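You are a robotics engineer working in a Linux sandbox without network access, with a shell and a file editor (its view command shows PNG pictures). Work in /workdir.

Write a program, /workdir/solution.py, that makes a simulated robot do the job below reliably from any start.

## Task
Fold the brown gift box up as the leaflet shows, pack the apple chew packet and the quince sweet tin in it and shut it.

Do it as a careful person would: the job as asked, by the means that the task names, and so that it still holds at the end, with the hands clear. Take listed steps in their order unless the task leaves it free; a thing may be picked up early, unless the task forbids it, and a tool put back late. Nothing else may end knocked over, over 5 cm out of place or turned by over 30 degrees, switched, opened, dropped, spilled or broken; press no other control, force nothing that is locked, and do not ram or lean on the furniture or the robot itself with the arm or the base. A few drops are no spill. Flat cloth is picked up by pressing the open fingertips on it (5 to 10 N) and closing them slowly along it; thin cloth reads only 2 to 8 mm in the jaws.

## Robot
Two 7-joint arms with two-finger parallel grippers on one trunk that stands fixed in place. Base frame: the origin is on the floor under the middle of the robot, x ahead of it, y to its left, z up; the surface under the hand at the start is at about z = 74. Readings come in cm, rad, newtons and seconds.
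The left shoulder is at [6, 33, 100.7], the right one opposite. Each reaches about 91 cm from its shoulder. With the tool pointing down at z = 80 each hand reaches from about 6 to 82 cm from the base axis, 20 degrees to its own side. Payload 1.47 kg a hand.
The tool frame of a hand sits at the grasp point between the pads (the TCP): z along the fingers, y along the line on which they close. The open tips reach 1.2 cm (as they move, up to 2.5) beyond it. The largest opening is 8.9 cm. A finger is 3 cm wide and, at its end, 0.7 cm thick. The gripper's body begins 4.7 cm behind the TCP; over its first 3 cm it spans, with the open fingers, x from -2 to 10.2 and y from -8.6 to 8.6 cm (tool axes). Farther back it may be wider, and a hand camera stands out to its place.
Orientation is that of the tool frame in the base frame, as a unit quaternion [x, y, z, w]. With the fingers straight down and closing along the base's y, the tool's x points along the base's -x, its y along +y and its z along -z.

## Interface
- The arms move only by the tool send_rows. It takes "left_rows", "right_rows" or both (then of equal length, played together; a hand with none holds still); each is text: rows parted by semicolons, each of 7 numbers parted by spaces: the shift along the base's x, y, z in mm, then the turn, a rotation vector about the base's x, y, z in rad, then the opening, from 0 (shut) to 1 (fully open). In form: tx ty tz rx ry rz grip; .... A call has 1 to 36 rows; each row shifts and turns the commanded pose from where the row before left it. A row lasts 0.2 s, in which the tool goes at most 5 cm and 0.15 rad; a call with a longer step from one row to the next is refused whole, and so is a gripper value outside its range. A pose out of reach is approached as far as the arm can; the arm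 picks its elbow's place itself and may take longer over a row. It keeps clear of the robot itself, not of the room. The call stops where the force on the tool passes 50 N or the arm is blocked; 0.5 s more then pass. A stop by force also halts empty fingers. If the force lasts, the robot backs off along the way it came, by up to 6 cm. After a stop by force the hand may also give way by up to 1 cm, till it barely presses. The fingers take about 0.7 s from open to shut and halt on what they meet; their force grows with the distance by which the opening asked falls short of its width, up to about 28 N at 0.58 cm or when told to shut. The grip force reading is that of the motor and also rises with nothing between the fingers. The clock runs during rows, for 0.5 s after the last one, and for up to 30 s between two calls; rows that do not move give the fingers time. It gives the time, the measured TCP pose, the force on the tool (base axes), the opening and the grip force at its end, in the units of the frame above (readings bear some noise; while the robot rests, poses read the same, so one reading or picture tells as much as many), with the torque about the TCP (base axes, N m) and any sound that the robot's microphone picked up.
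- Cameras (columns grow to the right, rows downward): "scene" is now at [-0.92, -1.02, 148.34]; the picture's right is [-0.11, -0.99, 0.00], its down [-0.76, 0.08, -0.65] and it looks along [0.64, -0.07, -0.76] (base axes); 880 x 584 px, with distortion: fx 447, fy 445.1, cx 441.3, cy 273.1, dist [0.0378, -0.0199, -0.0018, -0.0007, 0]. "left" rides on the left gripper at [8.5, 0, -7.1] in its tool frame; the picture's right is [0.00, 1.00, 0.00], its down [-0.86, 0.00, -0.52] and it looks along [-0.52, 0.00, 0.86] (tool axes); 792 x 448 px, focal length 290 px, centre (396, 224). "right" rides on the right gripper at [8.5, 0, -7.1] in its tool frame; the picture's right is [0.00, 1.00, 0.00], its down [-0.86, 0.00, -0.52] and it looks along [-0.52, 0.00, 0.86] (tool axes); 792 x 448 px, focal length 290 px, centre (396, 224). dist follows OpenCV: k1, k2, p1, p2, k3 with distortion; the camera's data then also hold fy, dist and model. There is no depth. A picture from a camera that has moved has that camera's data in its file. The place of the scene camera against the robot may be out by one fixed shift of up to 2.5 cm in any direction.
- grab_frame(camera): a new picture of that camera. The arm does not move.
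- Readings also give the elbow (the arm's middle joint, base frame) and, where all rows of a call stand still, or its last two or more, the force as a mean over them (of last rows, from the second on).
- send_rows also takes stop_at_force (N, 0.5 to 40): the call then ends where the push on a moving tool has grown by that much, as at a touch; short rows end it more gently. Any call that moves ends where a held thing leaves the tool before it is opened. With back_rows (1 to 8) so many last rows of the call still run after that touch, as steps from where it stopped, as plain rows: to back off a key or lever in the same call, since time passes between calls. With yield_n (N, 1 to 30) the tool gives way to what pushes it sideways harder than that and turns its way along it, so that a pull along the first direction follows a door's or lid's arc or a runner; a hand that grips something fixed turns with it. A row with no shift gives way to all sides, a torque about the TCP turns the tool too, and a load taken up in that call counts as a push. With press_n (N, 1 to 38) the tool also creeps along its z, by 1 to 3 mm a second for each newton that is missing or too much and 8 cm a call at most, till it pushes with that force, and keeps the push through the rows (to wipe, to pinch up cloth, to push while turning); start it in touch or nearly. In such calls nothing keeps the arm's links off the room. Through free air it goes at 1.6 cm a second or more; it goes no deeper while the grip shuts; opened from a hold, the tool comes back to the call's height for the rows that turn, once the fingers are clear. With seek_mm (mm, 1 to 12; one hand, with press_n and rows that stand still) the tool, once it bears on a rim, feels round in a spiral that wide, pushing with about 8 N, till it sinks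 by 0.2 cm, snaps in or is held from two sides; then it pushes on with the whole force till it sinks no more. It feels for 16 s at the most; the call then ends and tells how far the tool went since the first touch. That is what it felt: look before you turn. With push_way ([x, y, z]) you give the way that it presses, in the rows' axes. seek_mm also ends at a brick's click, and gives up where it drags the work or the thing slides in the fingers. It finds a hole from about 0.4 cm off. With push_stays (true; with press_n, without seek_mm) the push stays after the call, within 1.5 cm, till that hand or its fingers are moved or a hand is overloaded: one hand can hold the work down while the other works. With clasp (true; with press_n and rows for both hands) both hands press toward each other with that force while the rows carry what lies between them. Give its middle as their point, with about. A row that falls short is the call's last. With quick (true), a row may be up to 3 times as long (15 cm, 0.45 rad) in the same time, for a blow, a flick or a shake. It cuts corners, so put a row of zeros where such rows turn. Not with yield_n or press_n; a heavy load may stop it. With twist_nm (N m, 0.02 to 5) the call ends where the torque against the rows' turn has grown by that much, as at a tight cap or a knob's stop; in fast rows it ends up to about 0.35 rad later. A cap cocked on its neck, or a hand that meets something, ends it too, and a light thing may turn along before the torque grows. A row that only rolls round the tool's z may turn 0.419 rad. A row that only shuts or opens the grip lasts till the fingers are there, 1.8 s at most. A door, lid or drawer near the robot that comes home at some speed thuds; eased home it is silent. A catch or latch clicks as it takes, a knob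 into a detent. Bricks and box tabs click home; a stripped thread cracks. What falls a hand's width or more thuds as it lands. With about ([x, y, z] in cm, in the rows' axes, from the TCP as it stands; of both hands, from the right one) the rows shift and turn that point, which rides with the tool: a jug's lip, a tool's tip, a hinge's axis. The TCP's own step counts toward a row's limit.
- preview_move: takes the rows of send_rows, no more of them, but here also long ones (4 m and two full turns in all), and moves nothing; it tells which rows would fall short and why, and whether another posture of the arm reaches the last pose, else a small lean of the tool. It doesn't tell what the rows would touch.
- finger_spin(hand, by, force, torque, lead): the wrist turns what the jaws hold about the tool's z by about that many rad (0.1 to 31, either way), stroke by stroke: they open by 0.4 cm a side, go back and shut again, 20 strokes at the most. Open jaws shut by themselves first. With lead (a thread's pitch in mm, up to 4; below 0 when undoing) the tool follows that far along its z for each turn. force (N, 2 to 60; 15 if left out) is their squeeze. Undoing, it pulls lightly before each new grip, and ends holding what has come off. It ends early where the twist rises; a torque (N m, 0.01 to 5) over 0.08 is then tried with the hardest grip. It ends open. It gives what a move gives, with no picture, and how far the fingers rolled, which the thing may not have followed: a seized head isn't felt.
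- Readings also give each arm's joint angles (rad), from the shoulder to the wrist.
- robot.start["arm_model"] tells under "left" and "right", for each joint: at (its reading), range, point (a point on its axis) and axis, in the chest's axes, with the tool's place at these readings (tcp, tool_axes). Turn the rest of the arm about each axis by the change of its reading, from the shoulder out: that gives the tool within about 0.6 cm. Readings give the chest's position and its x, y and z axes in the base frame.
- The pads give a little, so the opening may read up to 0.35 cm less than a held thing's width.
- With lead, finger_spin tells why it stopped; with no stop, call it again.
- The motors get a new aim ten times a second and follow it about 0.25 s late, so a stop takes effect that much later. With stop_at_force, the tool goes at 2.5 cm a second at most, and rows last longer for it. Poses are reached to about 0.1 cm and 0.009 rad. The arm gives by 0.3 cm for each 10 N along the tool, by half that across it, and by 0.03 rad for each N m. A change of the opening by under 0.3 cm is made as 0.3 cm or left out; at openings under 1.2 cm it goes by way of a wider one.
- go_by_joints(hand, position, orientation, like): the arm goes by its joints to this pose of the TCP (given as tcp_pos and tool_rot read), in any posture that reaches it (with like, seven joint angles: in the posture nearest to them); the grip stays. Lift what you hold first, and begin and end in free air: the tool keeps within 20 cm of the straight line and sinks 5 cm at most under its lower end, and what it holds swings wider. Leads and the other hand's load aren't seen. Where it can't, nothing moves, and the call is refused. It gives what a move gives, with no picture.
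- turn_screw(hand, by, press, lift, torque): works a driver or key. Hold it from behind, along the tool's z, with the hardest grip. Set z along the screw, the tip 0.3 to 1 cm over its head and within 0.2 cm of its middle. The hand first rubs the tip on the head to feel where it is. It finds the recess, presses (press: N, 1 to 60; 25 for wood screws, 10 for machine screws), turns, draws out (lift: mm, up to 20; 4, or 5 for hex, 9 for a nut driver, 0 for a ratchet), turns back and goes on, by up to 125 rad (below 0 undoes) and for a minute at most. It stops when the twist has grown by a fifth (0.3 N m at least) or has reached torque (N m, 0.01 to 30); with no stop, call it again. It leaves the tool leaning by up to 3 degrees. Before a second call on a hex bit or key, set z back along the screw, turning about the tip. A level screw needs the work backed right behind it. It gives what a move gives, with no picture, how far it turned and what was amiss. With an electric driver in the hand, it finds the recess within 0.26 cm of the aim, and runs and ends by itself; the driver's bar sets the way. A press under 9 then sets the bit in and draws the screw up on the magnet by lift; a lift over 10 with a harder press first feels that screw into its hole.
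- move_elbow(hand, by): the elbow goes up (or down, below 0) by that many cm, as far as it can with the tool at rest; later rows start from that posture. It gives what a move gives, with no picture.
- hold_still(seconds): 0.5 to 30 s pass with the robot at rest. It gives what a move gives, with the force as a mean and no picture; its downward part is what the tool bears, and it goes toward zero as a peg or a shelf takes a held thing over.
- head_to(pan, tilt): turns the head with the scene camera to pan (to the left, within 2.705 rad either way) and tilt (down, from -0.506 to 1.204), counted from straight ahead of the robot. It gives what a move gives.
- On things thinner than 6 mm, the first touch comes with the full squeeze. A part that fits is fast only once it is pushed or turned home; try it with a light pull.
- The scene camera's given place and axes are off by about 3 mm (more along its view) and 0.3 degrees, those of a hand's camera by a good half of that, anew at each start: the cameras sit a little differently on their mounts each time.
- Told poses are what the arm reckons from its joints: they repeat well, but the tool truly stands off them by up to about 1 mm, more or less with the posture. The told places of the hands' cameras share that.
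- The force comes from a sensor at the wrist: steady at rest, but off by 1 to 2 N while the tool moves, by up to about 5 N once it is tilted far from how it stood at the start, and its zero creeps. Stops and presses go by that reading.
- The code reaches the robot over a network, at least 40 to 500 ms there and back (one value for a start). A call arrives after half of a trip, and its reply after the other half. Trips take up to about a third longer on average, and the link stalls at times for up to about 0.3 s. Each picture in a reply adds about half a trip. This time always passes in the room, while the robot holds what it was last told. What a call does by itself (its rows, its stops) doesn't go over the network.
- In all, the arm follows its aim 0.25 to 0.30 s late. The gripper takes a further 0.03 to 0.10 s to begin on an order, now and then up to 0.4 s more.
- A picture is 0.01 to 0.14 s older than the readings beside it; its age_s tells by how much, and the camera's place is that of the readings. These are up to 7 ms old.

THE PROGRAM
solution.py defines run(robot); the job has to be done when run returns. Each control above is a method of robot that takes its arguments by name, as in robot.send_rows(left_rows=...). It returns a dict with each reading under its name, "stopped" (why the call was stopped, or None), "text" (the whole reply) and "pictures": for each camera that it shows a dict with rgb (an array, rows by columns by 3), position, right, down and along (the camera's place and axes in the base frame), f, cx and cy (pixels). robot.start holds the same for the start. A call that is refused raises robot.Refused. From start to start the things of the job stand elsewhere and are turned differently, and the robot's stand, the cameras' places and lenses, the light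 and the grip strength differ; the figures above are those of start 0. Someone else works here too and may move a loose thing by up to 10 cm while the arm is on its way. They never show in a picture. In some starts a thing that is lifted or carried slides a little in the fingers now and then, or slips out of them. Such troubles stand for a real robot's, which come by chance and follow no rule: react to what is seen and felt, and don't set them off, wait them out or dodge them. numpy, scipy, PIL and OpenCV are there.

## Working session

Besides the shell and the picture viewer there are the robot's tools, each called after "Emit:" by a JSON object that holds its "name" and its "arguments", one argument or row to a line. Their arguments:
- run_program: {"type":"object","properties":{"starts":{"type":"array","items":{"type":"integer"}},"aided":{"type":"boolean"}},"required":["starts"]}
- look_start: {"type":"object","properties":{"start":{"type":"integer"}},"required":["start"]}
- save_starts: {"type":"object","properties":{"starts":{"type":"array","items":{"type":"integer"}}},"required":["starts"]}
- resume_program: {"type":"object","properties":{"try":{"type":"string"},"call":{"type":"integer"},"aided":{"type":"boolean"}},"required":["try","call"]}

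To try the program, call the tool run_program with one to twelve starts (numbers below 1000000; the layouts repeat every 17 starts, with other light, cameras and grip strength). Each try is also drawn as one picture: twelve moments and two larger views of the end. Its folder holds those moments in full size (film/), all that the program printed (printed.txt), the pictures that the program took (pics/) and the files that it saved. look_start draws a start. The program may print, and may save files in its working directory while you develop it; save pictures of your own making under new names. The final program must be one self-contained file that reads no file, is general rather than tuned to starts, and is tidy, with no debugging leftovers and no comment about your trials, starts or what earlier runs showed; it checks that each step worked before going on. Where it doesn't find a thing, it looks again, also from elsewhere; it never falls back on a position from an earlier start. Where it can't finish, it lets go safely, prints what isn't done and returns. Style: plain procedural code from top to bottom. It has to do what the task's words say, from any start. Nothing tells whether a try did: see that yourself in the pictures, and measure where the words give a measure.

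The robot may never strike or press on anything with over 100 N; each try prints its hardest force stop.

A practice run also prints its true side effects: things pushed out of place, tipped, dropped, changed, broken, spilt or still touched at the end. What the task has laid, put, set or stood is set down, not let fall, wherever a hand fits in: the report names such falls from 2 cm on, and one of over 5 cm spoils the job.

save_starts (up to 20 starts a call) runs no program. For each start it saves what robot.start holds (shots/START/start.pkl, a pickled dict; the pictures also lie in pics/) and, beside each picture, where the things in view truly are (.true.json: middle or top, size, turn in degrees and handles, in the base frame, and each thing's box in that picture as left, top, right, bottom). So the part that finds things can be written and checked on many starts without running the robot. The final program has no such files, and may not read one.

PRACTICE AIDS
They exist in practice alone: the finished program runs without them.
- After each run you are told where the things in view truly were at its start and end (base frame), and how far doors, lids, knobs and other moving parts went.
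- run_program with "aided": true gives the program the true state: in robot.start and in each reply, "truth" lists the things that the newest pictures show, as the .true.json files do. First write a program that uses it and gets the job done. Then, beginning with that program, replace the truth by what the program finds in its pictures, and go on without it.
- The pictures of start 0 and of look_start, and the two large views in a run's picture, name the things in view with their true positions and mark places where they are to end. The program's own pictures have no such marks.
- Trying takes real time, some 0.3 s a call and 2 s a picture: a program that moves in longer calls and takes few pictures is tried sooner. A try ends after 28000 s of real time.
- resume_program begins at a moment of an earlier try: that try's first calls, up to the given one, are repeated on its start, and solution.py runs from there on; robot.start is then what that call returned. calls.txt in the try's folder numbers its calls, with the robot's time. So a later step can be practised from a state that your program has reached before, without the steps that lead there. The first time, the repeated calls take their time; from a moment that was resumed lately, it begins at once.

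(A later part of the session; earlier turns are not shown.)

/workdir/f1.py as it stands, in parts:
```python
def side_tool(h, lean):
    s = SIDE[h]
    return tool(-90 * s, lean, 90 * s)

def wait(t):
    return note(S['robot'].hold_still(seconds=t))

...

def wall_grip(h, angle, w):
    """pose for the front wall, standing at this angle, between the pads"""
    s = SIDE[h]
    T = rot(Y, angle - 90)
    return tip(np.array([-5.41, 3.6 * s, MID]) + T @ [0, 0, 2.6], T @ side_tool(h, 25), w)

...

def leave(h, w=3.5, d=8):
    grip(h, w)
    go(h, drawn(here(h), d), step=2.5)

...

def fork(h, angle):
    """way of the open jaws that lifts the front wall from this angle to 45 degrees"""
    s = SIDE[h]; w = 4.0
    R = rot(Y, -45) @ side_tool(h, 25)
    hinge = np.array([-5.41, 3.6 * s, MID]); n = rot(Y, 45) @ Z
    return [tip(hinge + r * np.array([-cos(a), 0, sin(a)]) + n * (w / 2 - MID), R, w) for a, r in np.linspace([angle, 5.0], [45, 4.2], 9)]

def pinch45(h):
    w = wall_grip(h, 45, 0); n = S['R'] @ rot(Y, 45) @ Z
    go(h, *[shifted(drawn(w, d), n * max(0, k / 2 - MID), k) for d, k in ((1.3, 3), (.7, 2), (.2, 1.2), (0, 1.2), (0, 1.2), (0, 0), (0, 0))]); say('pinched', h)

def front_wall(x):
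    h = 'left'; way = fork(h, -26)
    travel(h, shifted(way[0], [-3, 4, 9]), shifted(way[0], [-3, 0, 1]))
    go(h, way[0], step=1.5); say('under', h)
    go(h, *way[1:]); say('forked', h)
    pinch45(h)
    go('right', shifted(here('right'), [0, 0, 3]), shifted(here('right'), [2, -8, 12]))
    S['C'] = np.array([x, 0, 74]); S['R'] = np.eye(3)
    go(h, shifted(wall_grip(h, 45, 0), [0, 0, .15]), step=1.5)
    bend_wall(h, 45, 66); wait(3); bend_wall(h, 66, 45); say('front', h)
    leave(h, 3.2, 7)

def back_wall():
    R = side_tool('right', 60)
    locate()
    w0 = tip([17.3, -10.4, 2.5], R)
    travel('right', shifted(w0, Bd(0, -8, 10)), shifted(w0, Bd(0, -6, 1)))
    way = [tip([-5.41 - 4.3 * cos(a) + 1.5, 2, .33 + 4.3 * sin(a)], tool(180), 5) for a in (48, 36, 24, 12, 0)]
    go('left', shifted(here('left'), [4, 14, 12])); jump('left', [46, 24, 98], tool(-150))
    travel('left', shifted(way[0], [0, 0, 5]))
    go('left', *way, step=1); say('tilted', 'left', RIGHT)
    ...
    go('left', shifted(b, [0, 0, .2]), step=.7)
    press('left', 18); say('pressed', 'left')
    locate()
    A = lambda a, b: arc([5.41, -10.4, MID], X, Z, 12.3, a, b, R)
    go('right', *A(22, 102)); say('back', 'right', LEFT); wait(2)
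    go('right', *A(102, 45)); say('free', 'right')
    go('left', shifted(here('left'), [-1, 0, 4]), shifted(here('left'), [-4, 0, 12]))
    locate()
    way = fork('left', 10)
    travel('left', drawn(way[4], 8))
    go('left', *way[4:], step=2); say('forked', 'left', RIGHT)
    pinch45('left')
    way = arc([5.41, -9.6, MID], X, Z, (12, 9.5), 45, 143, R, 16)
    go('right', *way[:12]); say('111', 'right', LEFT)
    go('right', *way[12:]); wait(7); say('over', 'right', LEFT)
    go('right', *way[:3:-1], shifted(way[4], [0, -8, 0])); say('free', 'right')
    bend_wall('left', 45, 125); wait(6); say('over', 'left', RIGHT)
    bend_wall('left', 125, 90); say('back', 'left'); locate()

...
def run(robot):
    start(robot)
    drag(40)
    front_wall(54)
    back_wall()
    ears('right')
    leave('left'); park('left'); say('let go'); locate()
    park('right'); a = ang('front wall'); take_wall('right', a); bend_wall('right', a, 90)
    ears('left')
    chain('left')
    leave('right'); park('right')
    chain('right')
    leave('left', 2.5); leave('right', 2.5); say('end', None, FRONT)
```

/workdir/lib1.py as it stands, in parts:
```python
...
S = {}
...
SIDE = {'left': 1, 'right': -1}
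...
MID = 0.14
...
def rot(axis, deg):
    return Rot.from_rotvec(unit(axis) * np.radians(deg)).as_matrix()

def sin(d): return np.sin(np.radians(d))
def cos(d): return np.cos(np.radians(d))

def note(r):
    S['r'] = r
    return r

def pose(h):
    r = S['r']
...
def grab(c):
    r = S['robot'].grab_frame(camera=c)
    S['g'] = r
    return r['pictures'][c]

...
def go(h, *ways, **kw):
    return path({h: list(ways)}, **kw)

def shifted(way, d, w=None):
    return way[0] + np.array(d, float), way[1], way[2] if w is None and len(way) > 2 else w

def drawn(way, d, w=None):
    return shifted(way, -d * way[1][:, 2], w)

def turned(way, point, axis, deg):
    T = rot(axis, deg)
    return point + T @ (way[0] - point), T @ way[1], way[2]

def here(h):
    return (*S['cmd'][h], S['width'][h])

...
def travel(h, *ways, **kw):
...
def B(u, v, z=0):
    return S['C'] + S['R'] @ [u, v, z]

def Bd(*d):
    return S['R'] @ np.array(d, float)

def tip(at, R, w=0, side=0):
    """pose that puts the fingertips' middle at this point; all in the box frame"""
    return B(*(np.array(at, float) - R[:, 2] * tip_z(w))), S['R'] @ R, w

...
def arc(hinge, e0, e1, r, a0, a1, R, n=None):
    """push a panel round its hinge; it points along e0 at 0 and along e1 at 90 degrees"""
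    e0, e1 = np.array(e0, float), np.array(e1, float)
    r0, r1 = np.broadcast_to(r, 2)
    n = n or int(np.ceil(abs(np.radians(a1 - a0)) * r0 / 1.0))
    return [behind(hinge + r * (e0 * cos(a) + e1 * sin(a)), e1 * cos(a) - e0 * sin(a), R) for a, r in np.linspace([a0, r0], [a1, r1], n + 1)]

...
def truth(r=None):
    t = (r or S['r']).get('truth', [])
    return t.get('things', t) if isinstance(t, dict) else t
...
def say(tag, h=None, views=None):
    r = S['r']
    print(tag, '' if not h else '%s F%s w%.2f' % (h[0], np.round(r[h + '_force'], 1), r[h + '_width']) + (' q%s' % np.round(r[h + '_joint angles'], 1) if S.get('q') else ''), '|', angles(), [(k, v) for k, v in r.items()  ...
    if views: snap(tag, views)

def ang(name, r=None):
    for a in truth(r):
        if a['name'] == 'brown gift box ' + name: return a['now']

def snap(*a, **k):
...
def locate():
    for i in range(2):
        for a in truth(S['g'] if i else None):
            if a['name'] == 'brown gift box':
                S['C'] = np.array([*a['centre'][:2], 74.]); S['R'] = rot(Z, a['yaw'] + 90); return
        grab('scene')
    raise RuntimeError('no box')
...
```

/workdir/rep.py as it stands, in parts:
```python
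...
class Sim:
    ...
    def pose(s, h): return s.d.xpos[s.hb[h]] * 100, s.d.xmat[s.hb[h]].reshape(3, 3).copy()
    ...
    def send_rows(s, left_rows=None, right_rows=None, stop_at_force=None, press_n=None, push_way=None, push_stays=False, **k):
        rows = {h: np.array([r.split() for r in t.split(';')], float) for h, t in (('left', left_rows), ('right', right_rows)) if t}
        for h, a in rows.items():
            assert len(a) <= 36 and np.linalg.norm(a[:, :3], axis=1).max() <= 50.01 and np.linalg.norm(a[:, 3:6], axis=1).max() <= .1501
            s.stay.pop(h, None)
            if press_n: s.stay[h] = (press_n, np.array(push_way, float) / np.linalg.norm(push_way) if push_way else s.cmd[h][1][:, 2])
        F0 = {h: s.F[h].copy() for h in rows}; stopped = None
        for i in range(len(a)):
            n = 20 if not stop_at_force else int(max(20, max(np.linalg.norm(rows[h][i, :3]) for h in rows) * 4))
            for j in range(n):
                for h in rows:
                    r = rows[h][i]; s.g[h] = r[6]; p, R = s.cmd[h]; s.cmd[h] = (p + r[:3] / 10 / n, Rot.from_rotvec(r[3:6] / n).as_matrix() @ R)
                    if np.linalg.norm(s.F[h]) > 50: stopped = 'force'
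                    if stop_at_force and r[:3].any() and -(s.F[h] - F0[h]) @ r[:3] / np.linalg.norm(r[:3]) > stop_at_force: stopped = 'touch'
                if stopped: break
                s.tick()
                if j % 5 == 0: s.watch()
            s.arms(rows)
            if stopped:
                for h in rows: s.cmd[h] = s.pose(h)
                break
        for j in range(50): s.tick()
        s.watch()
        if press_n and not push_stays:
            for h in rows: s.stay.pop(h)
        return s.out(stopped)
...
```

```bash
cd /workdir && python - <<'E'
s=open('lib1.py').read()
s=s.replace("""def ang(name, r=None):
    for a in truth(r):
        if a['name'] == 'brown gift box ' + name: return a['now']
""","""def ang(name):
    return S['seen']['brown gift box ' + name]['now']
""")
s=s.replace("""    S['r'] = r
    return r
""","""    S['r'] = r
    S.setdefault('seen', {}).update({a['name']: a for a in truth(r)})
    return r
""",1)
s=s.replace("""    S['g'] = r
""","""    S['g'] = r; S['seen'].update({a['name']: a for a in truth(r)})
""")
open('lib1.py','w').write(s)

s=open('f1.py').read()
a=s.index('def wall_grip'); b=s.index('def leave')
s=s[:a]+'''def wall_jaws(h, angle, r, low, high):
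    """jaws over the front wall's plane at this angle, the pads at low and high off it"""
    T = rot(Y, angle - 90)
    return tip(np.array([-5.41, 3.6 * SIDE[h], MID]) + T @ [(low + high) / 2, 0, r], T @ side_tool(h, 25), high - low)

def seat(h, angle):
    """lower the pinched front wall till its hinge meets the table, which tells where the hinge is"""
    r = go(h, shifted(here(h), [0, 0, -1.2]), step=.06, stop_at_force=3)
    p, R = pose(h); S['cmd'][h] = p, R
    u, v, z = S['R'].T @ (p - S['C'])
    du = u + (z - MID) * cos(angle) / sin(angle) + 5.41
    print('   seat', r['stopped'] and r['stopped'][:18], 'du %.2f r %.2f' % (du, (z - MID) / sin(angle) - 2.4 * cos(25)))
    S['C'] = B(du, 0); S['held'] = angle
    go(h, shifted(here(h), [0, 0, .12]))

def take_wall(h, angle):
    plane = max(angle, 45); off = plane - angle
    r = 2.8 if angle > 55 else 3.6
    low = min(-6.1 * sin(off) - .65, -1.7); edge = -6.1 * sin(off) - MID; face = -r * sin(off) + MID
    w = wall_jaws(h, plane, r, low, low + 3.4)
    travel(h, drawn(w, 9))
    go(h, drawn(w, 4), w, step=2); say('round', h)
    w = wall_jaws(h, plane, r, edge - .45, face + .45); end = shifted(wall_jaws(h, plane, r, 0, 0), [0, 0, .4])
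    go(h, w, w, w, ((w[0] * 2 + end[0]) / 3, w[1], 0), end, end, step=.7); say('pinched', h)
    seat(h, plane)

def bend_wall(h, to):
    a = S['held']; S['held'] = to; w = here(h)
    go(h, *[turned(w, B(-5.41, 0, MID + .1), Bd(0, 1, 0), t - a) for t in np.linspace(a, to, 2 + int(abs(a - to) / 6))[1:]])

def carry(h, x, y=0, yaw=0):
    p, R, w = here(h); T = rot(Z, yaw) @ S['R'].T; C = np.array([x, y, 74])
    go(h, (C + T @ (p - S['C']), T @ R, w), step=1.5, turn=.05)
    S['C'], S['R'] = C, T @ S['R']

'''+s[b:]
a=s.index('def fork'); b=s.index('def back_wall')
s=s[:a]+'''def front_wall(x):
    h = 'left'
    way = [wall_jaws(h, 45, r * cos(45 - a), -r * sin(45 - a) - MID, 4 - r * sin(45 - a) - MID) for a, r in np.linspace([-26, 5.0], [45, 4.2], 9)]
    travel(h, shifted(way[0], [-3, 4, 9]), shifted(way[0], [-3, 0, 1]))
    go(h, way[0], step=1.5); say('under', h)
    go(h, *way[1:]); say('forked', h)
    end = wall_jaws(h, 45, 3, 0, 0)
    go(h, *[wall_jaws(h, 45, r, -MID, k - MID) for r, k in ((3.8, 3), (3.3, 2), (3, 1.2), (3, 1.2), (3, 1.2))], end, end); say('pinched', h)
    go('right', shifted(here('right'), [0, 0, 3]), shifted(here('right'), [2, -8, 12]))
    go(h, shifted(here(h), [0, 0, .4])); seat(h, 45)
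    carry(h, x)
    bend_wall(h, 69); wait(3); bend_wall(h, 45); say('front', h)
    leave(h, 3.2, 7)

'''+s[b:]
s=s.replace("""    way = fork('left', 10)
    travel('left', drawn(way[4], 8))
    go('left', *way[4:], step=2); say('forked', 'left', RIGHT)
    pinch45('left')
    way = arc([5.41, -9.6, MID], X, Z, (12, 9.5), 45, 143, R, 16)
""","""    take_wall('left', ang('front wall')); bend_wall('left', 48); say('held', 'left')
    way = arc([5.41, -9.6, MID], X, Z, (12, 9.5), 42, 147, R, 16)
""")
s=s.replace("""    bend_wall('left', 45, 125); wait(6); say('over', 'left', RIGHT)
    bend_wall('left', 125, 90); say('back', 'left'); locate()""","""    bend_wall('left', 128); wait(6); say('over', 'left', RIGHT)
    bend_wall('left', 90); say('back', 'left'); locate()""")
s=s.replace("a = ang('front wall'); take_wall('right', a); bend_wall('right', a, 90)","take_wall('right', ang('front wall')); bend_wall('right', 90)")
open('f1.py','w').write(s)
s=open('rep.py').read()
s=s.replace("stopped = 'touch'","stopped = 'stopped in row %d: touch' % (i + 1)")
open('rep.py','w').write(s)
E
cat lib1.py f1.py > solution.py && python rep.py 8 2>&1 | cut -c1-170 | sed 's/ q\[[^]]*\]//' | grep -v reach | sed -n 7,50p
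```

```text
under l F[-0.8  0.   1.3] w4.01 | box [47.75, -0.02, 74.14] -0.3 t0 
forked l F[-4.4 -0.3 -1.3] w4.05 | box [47.76, -0.01, 74.15] -0.4 t0 FW=44 
pinched l F[3.7 0.2 7.2] w0.27 | box [48.11, -0.01, 74.14] -1.0 t0 FW=44 
   seat stopped in row 6:  du 0.23 r 3.38
front l F[-0.1  0.1  0. ] w0.27 | box [54.01, 0.09, 74.23] -0.1 t1 FW=43 
   off right [-0.11  0.02 -0.6 ] 0.4
   jump left [ 0.22 -0.21  0.    2.22  0.    1.13 -2.4 ] 0.000
tilted l F[-0.6  0.   1.6] w5.01 | box [53.48, 0.08, 76.45] -0.1 t25 FW=26 
under r F[ 0.  0. -0.] w-0.17 | box [53.49, 0.08, 76.44] -0.1 t25 FW=26 
rests r F[ 0.1 -0.1 -0.3] w-0.17 | box [53.84, 0.08, 75.47] -0.2 t14 FW=34 
pressed l F[ 4.6  0.7 18. ] w5.02 | box [53.96, 0.1, 74.15] 0.0 t0 FW=35 BW=16 lid=7 Rwing=14 
back r F[ 1.5 -0.4 -0.3] w-0.18 | box [53.93, 0.1, 74.15] -0.1 t0 FW=36 BW=93 lid=9 Rwing=13 
free r F[ 0.  0. -0.] w-0.17 | box [53.93, 0.1, 74.14] -0.1 t0 FW=36 BW=49 Rwing=5 
   off left [ 0.01 -0.02 -0.66] 0.1
round l F[ 0. -0. -0.] w3.40 | box [53.92, 0.1, 74.15] -0.1 t0 FW=36 BW=47 Rwing=5 
pinched l F[-0.3  0.1  0.2] w0.27 | box [53.97, 0.1, 74.32] -0.2 t2 FW=43 BW=49 Rwing=6 
   seat stopped in row 8:  du 0.03 r 3.69
held l F[-0.2  0.1  0.4] w0.27 | box [53.98, 0.11, 74.22] -0.2 t1 FW=47 BW=48 Rwing=6 
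  [rep] call 44 HITS right-1:bracket>right lid wing right-1:link>right lid wing
111 r F[ 1.5 -0.8  0.3] w-0.18 | box [53.94, 0.18, 74.41] -0.2 t2 FW=50 BW=107 lid=6 Rwing=11 
over r F[ 2.2 -1.8  2.5] w-0.18 | box [53.92, 0.25, 74.2] -0.3 t0 FW=48 BW=130 lid=11 Lbe=-4 Rbe=-4 Rwing=35 
free r F[-0. -0.  0.] w-0.17 | box [54.0, 0.2, 74.21] -0.2 t1 FW=47 BW=75 Rwing=15 
over l F[-0.2  0.1  1.4] w0.27 | box [54.04, 0.22, 74.2] -0.1 t1 FW=127 BW=70 Rwing=14 
back l F[-0.2  0.1  0.1] w0.27 | box [54.01, 0.21, 74.21] -0.2 t1 FW=89 BW=72 Rwing=14 
ear 27 r F[-1.2 -0.8 -0. ] w-0.18 | box [54.09, 0.28, 74.21] 0.4 t1 FW=89 BW=72 Rfe=23 Rwing=14 
ear r F[ 0.8 -1.   0.3] w-0.18 | box [53.99, 0.26, 74.2] -0.2 t1 FW=89 BW=72 Rfe=141 Rwing=14 
free r F[-0. -0.  0.] w-0.17 | box [54.01, 0.24, 74.21] -0.2 t1 FW=89 BW=73 Rfe=86 Rwing=14 
ear 27 r F[ 1.1 -0.6 -0.2] w-0.18 | box [53.96, 0.24, 74.2] -0.4 t1 FW=89 BW=87 Rfe=85 Rbe=18 Rwing=14 
ear r F[-0.5 -0.6  0.6] w-0.18 | box [54.04, 0.31, 74.21] 0.1 t1 FW=89 BW=67 Rfe=84 Rbe=136 Rwing=14 
free r F[-0. -0.  0.] w-0.17 | box [54.01, 0.27, 74.21] -0.1 t1 FW=89 BW=69 Rfe=84 Rbe=84 Rwing=14 
   jump left [-0.01 -0.15 -0.09  2.19  0.37  1.16 -1.82] 0.000
let go  | box [54.02, 0.27, 74.15] -0.2 t0 FW=77 BW=70 Rfe=83 Rbe=83 Rwing=14 
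round r F[ 0.  0. -0.] w3.40 | box [54.02, 0.26, 74.15] -0.2 t0 FW=75 BW=70 Rfe=83 Rbe=82 Rwing=14 
pinched r F[-0.  -0.  -0.1] w0.27 | box [54.04, 0.28, 74.32] -0.2 t2 FW=74 BW=71 Rfe=83 Rbe=82 Rwing=14 
   seat stopped in row 8:  du 0.00 r 2.87
ear 27 l F[-1.4  0.4  0.1] w-0.18 | box [54.12, 0.22, 74.21] -0.7 t1 FW=89 BW=74 Lfe=23 Rfe=82 Rbe=81 Rwing=14 
ear l F[0.8 1.  0.2] w-0.18 | box [54.0, 0.24, 74.21] 0.0 t1 FW=89 BW=73 Lfe=142 Rfe=82 Rbe=80 Rwing=14 
free l F[0. 0. 0.] w-0.17 | box [54.04, 0.25, 74.21] -0.2 t1 FW=89 BW=74 Lfe=86 Rfe=82 Rbe=80 Rwing=14 
ear 27 l F[ 1.3  0.6 -0.3] w-0.18 | box [53.97, 0.27, 74.2] 0.2 t1 FW=89 BW=87 Lfe=86 Lbe=18 Rfe=82 Rbe=80 Rwing=14 
ear l F[-0.6  0.7  0.6] w-0.18 | box [54.07, 0.2, 74.21] -0.4 t1 FW=89 BW=68 Lfe=84 Lbe=137 Rfe=82 Rbe=80 Rwing=14 
free l F[0. 0. 0.] w-0.17 | box [54.04, 0.23, 74.2] -0.2 t1 FW=89 BW=71 Lfe=84 Lbe=84 Rfe=82 Rbe=79 Rwing=14 
  [rep] call 82 HITS left>j7
rolled r F[-0.   0.2  0.2] w0.27 | box [54.04, -0.03, 76.19] 0.0 t11 FW=89 BW=73 Lfe=83 Lbe=83 Rfe=81 Rbe=79 Rwing=14 Rout=7 
under l F[-0. -0. -0.] w-0.17 | box [54.04, -0.05, 76.16] 0.0 t10 FW=88 BW=73 Lfe=83 Lbe=82 Rfe=81 Rbe=79 Rwing=14 Rout=7 
```

```bash
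cd /workdir && sed -i "s/(12, 9.5), 42, 147/(12, 9.5), 42, 144/" f1.py && cat lib1.py f1.py > solution.py
```

```text
(no output)
```

Emit:
{"name": "run_program", "arguments": {
  "starts": [0],
  "aided": true
}}

```text
start 0: the program ran to its end; ended at 275 s after 117 calls; force stops 0; side effects: gift box right side is still touched; gift box right inner is still touched; gift box left inner is still touched; picture: runs/019_start0/film.png
truly, at the start (base frame, cm): brown gift box middle [57.8, -0.6, 74.1], turned -97.0 degrees; apple chew packet middle [67.4, -41.9, 74.9], turned -60.0 degrees; brown gift box inside top [58.2, -0.7, 74.3], turned -97.0 degrees; quince sweet tin middle [64.9, 32.1, 74.9], turned -80.0 degrees; brown gift box right front ear middle [48.3, -10.4, 74.1], turned to -0.0 degrees (shut 90.0, open 0.0); brown gift box right inner wall middle [55.6, -19.1, 74.1], turned to 0.0 degrees (shut 90.0, open 0.0); brown gift box right wall top middle [56.0, -15.8, 74.1], turned to 0.0 degrees (shut 90.0, open 0.0); brown gift box right outer wall middle [56.4, -12.4, 74.1], turned to -0.0 degrees (shut 90.0, open 0.0); brown gift box front wall middle [49.5, 0.4, 74.1], turned to 0.0 degrees (shut 90.0, open 0.0); brown gift box right back ear middle [64.8, -12.4, 74.1], turned to 0.0 degrees (shut 90.0, open 0.0); brown gift box back wall middle [66.2, -1.6, 74.1], turned to -0.0 degrees (shut 90.0, open 0.0); brown gift box right lid wing middle [73.3, -12.5, 74.1], turned to 0.0 degrees (shut 90.0, open 0.0); brown gift box left front ear middle [50.9, 11.2, 74.1], turned to -0.0 degrees (shut 90.0, open 0.0); brown gift box left outer wall middle [59.3, 11.2, 74.1], turned to -0.0 degrees (shut 90.0, open 0.0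); brown gift box lid middle [74.5, -2.6, 74.1], turned to -0.0 degrees (shut 90.0, open 0.0); brown gift box left back ear middle [67.4, 9.2, 74.1], turned to 0.0 degrees (shut 90.0, open 0.0)
truly, at the end (base frame, cm): brown gift box middle [53.6, -2.1, 78.6], turned -88.0 degrees; apple chew packet middle [67.4, -41.9, 74.9], turned -60.0 degrees; quince sweet tin middle [64.9, 32.1, 74.9], turned -80.0 degrees; brown gift box right front ear middle [51.4, -8.8, 85.4], turned to 89.2 degrees (shut 90.0, open 0.0); brown gift box right wall top middle [55.7, -8.2, 87.1], turned to 58.7 degrees (shut 90.0, open 0.0); brown gift box right outer wall middle [54.7, -9.5, 84.3], turned to 88.7 degrees (shut 90.0, open 0.0); brown gift box right inner wall middle [54.9, -7.6, 84.3], turned to 98.7 degrees (shut 90.0, open 0.0); brown gift box left inner wall middle [55.3, 9.3, 81.1], turned to 77.1 degrees (shut 90.0, open 0.0); brown gift box left front ear middle [51.0, 7.5, 79.6], turned to 84.2 degrees (shut 90.0, open 0.0); brown gift box left wall top middle [54.8, 11.5, 79.0], turned to 32.3 degrees (shut 90.0, open 0.0); brown gift box left outer wall middle [54.1, 8.8, 77.2], turned to 52.0 degrees (shut 90.0, open 0.0); brown gift box front wall middle [48.9, -0.7, 82.9], turned to 80.9 degrees (shut 90.0, open 0.0); brown gift box left back ear middle [57.7, 7.1, 77.6], turned to 80.8 degrees (shut 90.0, open 0.0); brown gift box left lid wing middle [63.5, 10.4, 83.4], turned to 0.2 degrees (shut 90.0, open 0.0); brown gift box right lid wing middle [63.6, -8.2, 90.2], turned to 10.8 degrees (shut 90.0, open 0.0); brown gift box back wall middle [60.1, -1.5, 79.7], turned to 80.9 degrees (shut 90.0, open 0.0)
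truly, parts that move: brown gift box right front ear turns from 90 (shut) to 0 (open) degrees: -0 at the start, -0 to 142.9 on the way, 89.2 at the end; brown gift box right inner wall turns from 90 (shut) to 0 (open) degrees: 0 at the start, 0 to 112 on the way, 98.7 at the end; brown gift box right wall top turns from 90 (shut) to 0 (open) degrees: 0 at the start, 0 to 73.1 on the way, 58.7 at the end; brown gift box right outer wall turns from 90 (shut) to 0 (open) degrees: -0 at the start, -0 to 91.8 on the way, 88.7 at the end; brown gift box front wall turns from 90 (shut) to 0 (open) degrees: 0 at the start, 0 to 127.6 on the way, 80.9 at the end; brown gift box right back ear turns from 90 (shut) to 0 (open) degrees: 0 at the start, -1.5 to 146 on the way, 89.2 at the end; brown gift box back wall turns from 90 (shut) to 0 (open) degrees: -0 at the start, -0.3 to 104.3 on the way, 80.9 at the end; brown gift box right lid wing turns from 90 (shut) to 0 (open) degrees: 0 at the start, 0 to 23.9 on the way, 10.8 at the end
 Lout=90 Lfe=90 FW=89 Lbe=89 Rfe=83 Rbe=85 BW=73 
rolled l F[-0.3  0.   4.3] w1.91 q[-0.6  0.8  1.1  2.  -0.8  0.8 -2.2] | box [54.4, 0.7, 75.8] 0.0 t11 Lin=116 Ltop=48 Lout=90 Lfe=89 Lbe=90 FW=79 BW=76 
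under r F[-0.7  0.2 -0.1] w0.00 q[ 1.8 -1.6 -1.8  2.1 -0.9  0.8 -2.7] | box [54.4, 0.7, 75.8] 0.0 t11 Lin=116 Ltop=49 Lout=90 Lfe=89 Lbe=90 FW=79 BW=77 
rests r F[-0.6 -1.1 -0.4] w0.00 q[ 1.8 -1.6 -1.8  2.1 -0.9  0.8 -2.7] | box [54.5, 0.4, 74.2] 0.0 t0 Lin=123 Lout=90 Ltop=52 Lfe=90 Rin=6 Lbe=90 Rtop=7 Rout=12 FW=79 BW=78 Rfe=83 
50 r F[-0.7 -0.9 -0.7] w0.00 q[ 1.8 -1.6 -1.7  2.1 -0.8  0.8 -2.7] | box [54.5, 0.2, 74.3] 0.0 t1 Lin=123 Lout=90 Ltop=54 Lfe=90 Rin=8 Lbe=90 Rtop=8 Rout=41 FW=79 BW=78 Rfe=83 
up r F[-0.4 -0.8  0.3] w5.02 q[ 1.9 -1.6 -1.7  2.2 -0.9  0.7 -2.6] | box [54.5, 0.2, 74.2] 0.0 t0 Lin=122 Lout=90 Ltop=56 Lfe=90 Rin=7 Rtop=8 Lbe=90 Rout=84 Rfe=88 Rbe=88 Rwing=11 FW=80 
45 r F[ 0.2 -0.9  2.3] w5.45 q[ 2.  -1.7 -1.8  2.1 -0.9  0.6 -2.6] | box [54.5, 0.2, 74.1] 0.0 t0 Lin=122 Lout=90 Ltop=57 Rtop=28 Lfe=90 Rin=13 Lbe=90 Rout=91 Rfe=94 Rbe=94 Rwing=11 FW=80 
level r F[-0.8 -1.2  1.3] w5.78 q[ 2.3 -1.2 -1.8  2.1 -1.   0.8 -2.2] | box [54.5, 0.2, 74.1] 0.0 t0 Lin=121 Rtop=72 Lout=90 Ltop=58 Rin=12 Lfe=90 Rout=92 Rfe=100 Lbe=90 Rbe=100 Rwing=11 FW=80 
stopped stopped in row 7 (right hand): the held thing left the tool; the comma
135 r F[-0.3  0.2  1.8] w4.03 q[ 2.5 -1.1 -1.9  2.  -1.1  0.9 -2.1] | box [54.5, 0.2, 74.1] 0.0 t0 Lin=121 Lout=90 Rtop=73 Ltop=59 Rin=63 Rout=90 Lfe=90 Rfe=93 Lbe=90 Rbe=93 FW=80 Rwing=11 
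150 r F[-0.4  0.4  1.8] w3.00 q[ 2.5 -1.  -1.9  1.9 -1.1  1.  -2. ] | box [54.5, 0.2, 74.2] 0.0 t0 Lin=120 Rin=79 Lout=90 Ltop=59 Rtop=73 Rout=88 Rfe=89 Lfe=90 Lbe=90 Rbe=89 FW=80 Rwing=11 
165 r F[-0.3  2.1  1.6] w2.05 q[ 2.6 -1.  -1.9  1.9 -1.1  1.  -2. ] | box [54.5, 0.2, 74.1] 0.0 t0 Lin=120 Rin=94 Lout=90 Rout=89 Ltop=59 Rtop=71 Rfe=89 Lfe=90 Lbe=90 Rbe=89 FW=80 Rwing=11 
stopped stopped in row 1 (right hand): the held thing left the tool; the comma
shut r F[-0.5  0.3  2.1] w0.92 q[ 2.6 -1.  -1.9  1.9 -1.1  1.1 -2. ] | box [54.5, 0.2, 74.2] 0.0 t0 Lin=120 Rin=111 Rout=90 Lout=90 Ltop=60 Rtop=69 Rfe=90 Lfe=90 Lbe=90 Rbe=90 FW=81 
pinched r F[-0.5  0.6  2.1] w0.92 q[ 2.6 -1.  -1.9  1.9 -1.1  1.1 -2. ] | box [54.5, 0.1, 74.2] 0.0 t0 Lin=120 Rin=111 Rout=90 Lout=90 Ltop=60 Rtop=69 Rfe=90 Lfe=90 Lbe=90 Rbe=90 FW=81 
end  | box [53.6, -2.1, 78.6] 2.0 t26 Rfe=89 Rtop=59 Rout=89 Rin=99 Rbe=89 Lin=77 Lfe=84 Ltop=32 Lout=52 FW=81 Lbe=81
```

```bash
cd /workdir; cat lib1.py
```

```text
import re, numpy as np, cv2
from scipy.spatial.transform import Rotation as Rot
np.set_printoptions(precision=2, suppress=True, linewidth=170)
S = {}
HANDS = ('left', 'right')
SIDE = {'left': 1, 'right': -1}
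OTHER = {'left': 'right', 'right': 'left'}
DOWN = np.array([[-1., 0, 0], [0, 1, 0], [0, 0, -1]])
CAM_P = np.array([8.5, 0, -7.1])
CAM_R = np.array([[0, 1, 0], [-0.8555, 0, -0.5178], [-0.5178, 0, 0.8555]]).T
X, Y, Z = np.eye(3)
OPEN = 8.88
MID = 0.14

def unit(v):
    v = np.asarray(v, float); return v / np.linalg.norm(v)

def rot(axis, deg):
    return Rot.from_rotvec(unit(axis) * np.radians(deg)).as_matrix()

def sin(d): return np.sin(np.radians(d))
def cos(d): return np.cos(np.radians(d))

def note(r):
    S['r'] = r
    S.setdefault('seen', {}).update({a['name']: a for a in truth(r)})
    return r

def pose(h):
    r = S['r']
    return np.array(r[h + '_tcp_pos'], float), Rot.from_quat(r[h + '_tool_rot']).as_matrix()

def begin(robot):
    S['robot'] = robot; note(robot.start)
    S['width'] = {h: robot.start[h + '_width'] if robot.start[h + '_grip_force'] < 8 else 0 for h in HANDS}
    S['cmd'] = {h: pose(h) for h in HANDS}

JP = np.array([[0, 0, 0], [0, 0, 0], [0, 0, 29.3], [5.25, 0, 29.3], [-2.5, 0, 63.55], [-2.5, 0, 63.55], [-10.1, 0, 73.25], [-10.1, 0, 88.23]])
LIM = np.array([[-3.054, 3.054], [-2.02, 2.06], [-3.054, 3.054], [-0.05, 3.159], [-3.054, 3.054], [-1.658, 3.107], [-3.054, 3.054]])
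def fk(h, q):
    s = -SIDE[h]
    R = np.eye(3); p = np.array([6, -33. * s, 100.7]); P = []; A = []
    for j in range(7):
        c, n = np.cos(q[j]), np.sin(q[j])
        P.append(p)
        if j % 2: A.append(R[:, 1]); R = R @ np.array([[c, 0, n], [0, 1, 0], [-n, 0, c]])
        else: A.append(s * R[:, 2]); R = R @ np.array([[c, -s * n, 0], [s * n, c, 0], [0, 0, 1]])
        p = p + R @ (JP[j + 1] - JP[j])
    return p, R * [-1, -1, 1], np.array(P), np.array(A)

def ik(h, p, R, q0, rest=None, n=80):
    q = np.array(q0, float); rest = np.array(q0 if rest is None else rest, float)
    for i in range(n):
        p1, R1, P, A = fk(h, q)
        e = np.r_[(p - p1) / 30, Rot.from_matrix(R @ R1.T).as_rotvec()]
        J = np.c_[np.cross(A, p1 - P) / 30, A].T
        Ji = J.T @ np.linalg.inv(J @ J.T + 1e-3 * np.eye(6))
        d = Ji @ e + (0.3 if i < n - 15 else 0) * (np.eye(7) - Ji @ J) @ ((rest - q) * [1, 1, 1, 0, .3, 0, 0])
        q = q + d / max(1, np.abs(d).max() / 0.3)
        q[6] = (q[6] + np.pi) % (2 * np.pi) - np.pi
        q[:6] = np.clip(q[:6], LIM[:6, 0], LIM[:6, 1])
    return q, np.linalg.norm(e)

def posture(h, p, R):
    s = -SIDE[h]
    a = s * np.arctan2(p[1] + 33 * s, p[0] - 6)
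    return ik(h, np.array(p, float), R, [a, 0.3, 0, 1.7, 0, 1.2, 0])

def jump(h, p, R, seed=None):
    q, e = posture(h, p, R) if seed is None else ik(h, np.array(p, float), R, seed)
    if S.get('q'): print('   jump', h, q, '%.3f' % e)
    r = note(S['robot'].go_by_joints(hand=h, position=[float(x) for x in p], orientation=[float(x) for x in Rot.from_matrix(R).as_quat()], like=[float(x) for x in q]))
    S['cmd'][h] = (np.array(p, float), R)
    return r

def cam_pose(eye, at, up):
    z = unit(np.array(at, float) - eye); y = -np.array(up, float); y = unit(y - z * (y @ z)); x = np.cross(y, z)
    R = Rot.from_matrix(np.stack([x, y, z], 1) @ CAM_R.T).as_matrix()
    return np.array(eye) - R @ CAM_P, R

def grab(c):
    r = S['robot'].grab_frame(camera=c)
    S['g'] = r; S['seen'].update({a['name']: a for a in truth(r)})
    return r['pictures'][c]

def tool(az, lean=0, lean_az=0):
    return rot([-sin(lean_az), cos(lean_az), 0], lean) @ rot(Z, az - 180) @ DOWN

def tip_z(w):
    return 5.5 * np.sqrt(1 - ((w / 2 - 0.9) / 5.5) ** 2) - 3.01

def path(ways, step=4.0, turn=0.13, **kw):
    """ways: hand -> list of (p, R, width); lists of equal length"""
    hs = list(ways); aims = []
    cur = {h: S['cmd'][h] for h in hs}
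    for k in range(len(ways[hs[0]])):
        n = 1; D = {}
        for h in hs:
            p, R, w = ways[h][k]
            d = np.array(p, float) - cur[h][0]; t = Rot.from_matrix(R @ cur[h][1].T).as_rotvec()
            n = max(n, int(np.ceil(np.linalg.norm(d) / step - 1e-6)), int(np.ceil(np.linalg.norm(t) / turn - 1e-6)))
            if w is not None: S['width'][h] = w
            D[h] = (d, t)
        for i in range(1, n + 1):
            aims.append({h: (cur[h][0] + d * i / n, Rot.from_rotvec(t * i / n).as_matrix() @ cur[h][1], S['width'][h]) for h, (d, t) in D.items()})
        cur = aims[-1]
    batch, rest = aims[:36], aims[36:]
    rows = {}
    for h in hs:
        last = S['cmd'][h]; rows[h + '_rows'] = []
        for a in batch:
            p, R, w = a[h]
            rows[h + '_rows'].append('%.3f %.3f %.3f %.5f %.5f %.5f %.4f' % (*((p - last[0]) * 10), *Rot.from_matrix(R @ last[1].T).as_rotvec(), min(1, max(0, w / OPEN)))); last = a[h]
    r = note(S['robot'].send_rows(**{k: ';'.join(v) for k, v in rows.items()}, **kw))
    bad = [k for k in r if 'reach' in k]
    for k in bad: print(k, r[k])
    for h in hs: S['cmd'][h] = pose(h) if bad or r['stopped'] else batch[-1][h][:2]
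    if r['stopped']:
        if 'stop_at_force' not in kw: print('stopped', r['stopped'][:70])
        if 'left the tool' not in r['stopped']: return r
        rest = aims[int(re.search(r'row (\d+)', r['stopped']).group(1)) - 1:]
    return path({h: [a[h] for a in rest] for h in hs}, step + .01, turn + .001, **kw) if rest else r

def go(h, *ways, **kw):
    return path({h: list(ways)}, **kw)

def shifted(way, d, w=None):
    return way[0] + np.array(d, float), way[1], way[2] if w is None and len(way) > 2 else w

def drawn(way, d, w=None):
    return shifted(way, -d * way[1][:, 2], w)

def turned(way, point, axis, deg):
    T = rot(axis, deg)
    return point + T @ (way[0] - point), T @ way[1], way[2]

def here(h):
    return (*S['cmd'][h], S['width'][h])

def grip(h, w):
    return go(h, (*S['cmd'][h], w))

def press(h, n):
    g = S['width'][h] / OPEN
    r = note(S['robot'].send_rows(**{h + '_rows': ';'.join(['0 0 0 0 0 0 %.4f' % g] * 3)}, press_n=n, push_way=[0, 0, -1], push_stays=True))
    S['cmd'][h] = pose(h)
    return r

def swing_twist(h, R):
    up = -R[:, 2]; axis = np.cross(Z, up); n = np.linalg.norm(axis)
    swing = axis / max(n, 1e-9) * np.arctan2(n, up[2])
    x = Rot.from_rotvec(-swing).apply(R[:, 0].copy())
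    az = np.degrees(np.arctan2(x[1], x[0])); middle = -40 * SIDE[h]
    return swing, (az - middle + 180) % 360 - 180 + middle

def between(h, a, b):
    """poses from a to b that keep the last joint inside its range"""
    (s0, a0), (s1, a1) = swing_twist(h, a[1]), swing_twist(h, b[1])
    n = int(max(1, np.ceil(np.hypot(a1 - a0, np.degrees(np.linalg.norm(s1 - s0))) / 21)))
    return [(a[0] + (b[0] - a[0]) * t, Rot.from_rotvec(s0 + (s1 - s0) * t).as_matrix() @ tool(a0 + (a1 - a0) * t), b[2]) for t in np.arange(1, n + 1) / n]

def travel(h, *ways, **kw):
    out = [here(h)]
    for w in ways: out += between(h, out[-1], w)
    r = go(h, *out[1:], **kw)
    d = pose(h)[0] - S['cmd'][h][0]; t = np.degrees(Rot.from_matrix(pose(h)[1] @ S['cmd'][h][1].T).magnitude())
    if np.linalg.norm(d) > .15 or t > .7: print('   off', h, d, '%.1f' % t)
    S['cmd'][h] = pose(h)
    return r

def B(u, v, z=0):
    return S['C'] + S['R'] @ [u, v, z]

def Bd(*d):
    return S['R'] @ np.array(d, float)

def tip(at, R, w=0, side=0):
    """pose that puts the fingertips' middle at this point; all in the box frame"""
    return B(*(np.array(at, float) - R[:, 2] * tip_z(w))), S['R'] @ R, w

FINGER = np.array([[x * a, y * b, z] for x, y, z in ((1.5, .47, 0), (.8, 1.25, -.7)) for a in (1, -1) for b in (1, -1)])
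def behind(at, normal, R):
    """shut fingertips just behind a panel's middle plane; normal is the way of the push"""
    normal = np.array(normal, float)
    return tip(np.array(at, float) - normal * ((FINGER @ R.T @ normal).max() + MID), R)

def arc(hinge, e0, e1, r, a0, a1, R, n=None):
    """push a panel round its hinge; it points along e0 at 0 and along e1 at 90 degrees"""
    e0, e1 = np.array(e0, float), np.array(e1, float)
    r0, r1 = np.broadcast_to(r, 2)
    n = n or int(np.ceil(abs(np.radians(a1 - a0)) * r0 / 1.0))
    return [behind(hinge + r * (e0 * cos(a) + e1 * sin(a)), e1 * cos(a) - e0 * sin(a), R) for a, r in np.linspace([a0, r0], [a1, r1], n + 1)]

# ---- dev only
def truth(r=None):
    t = (r or S['r']).get('truth', [])
    return t.get('things', t) if isinstance(t, dict) else t
ABBR = {'front wall': 'FW', 'back wall': 'BW', 'lid': 'lid', 'tuck flap': 'flap', 'front ear': 'fe', 'back ear': 'be', 'outer wall': 'out', 'wall top': 'top', 'inner wall': 'in', 'lid wing': 'wing'}
def angles(r=None):
    out = []
    for a in truth(r):
        if a['name'] == 'brown gift box': out.append('box %s %.1f t%s' % (a['centre'], a['yaw'] + 90, a['tilt']))
        if 'now' in a and abs(a['now']) > 1.9:
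            n = a['name'][15:]; p = ''
            for k in HANDS:
                if n.startswith(k): n = n[len(k) + 1:]; p = k[0].upper()
            out.append('%s=%.0f' % (p + ABBR.get(n, n), a['now']))
    return ' '.join(out)

def say(tag, h=None, views=None):
    r = S['r']
    print(tag, '' if not h else '%s F%s w%.2f' % (h[0], np.round(r[h + '_force'], 1), r[h + '_width']) + (' q%s' % np.round(r[h + '_joint angles'], 1) if S.get('q') else ''), '|', angles(), [(k, v) for k, v in r.items() if 'sound' in k or 'hear' in k] or '')
    if views: snap(tag, views)

def ang(name):
    return S['seen']['brown gift box ' + name]['now']

def snap(*a, **k):
    if type(S['robot']).__name__ == 'Sim': S['robot'].snap(*a, **k)

def locate():
    for i in range(2):
        for a in truth(S['g'] if i else None):
            if a['name'] == 'brown gift box':
                S['C'] = np.array([*a['centre'][:2], 74.]); S['R'] = rot(Z, a['yaw'] + 90); return
        grab('scene')
    raise RuntimeError('no box')
FRONT = ((-70, -25, 45),); LEFT = ((-10, 75, 25),); RIGHT = ((-10, -75, 25),); AHEAD = ((-80, 1, 18),)
```

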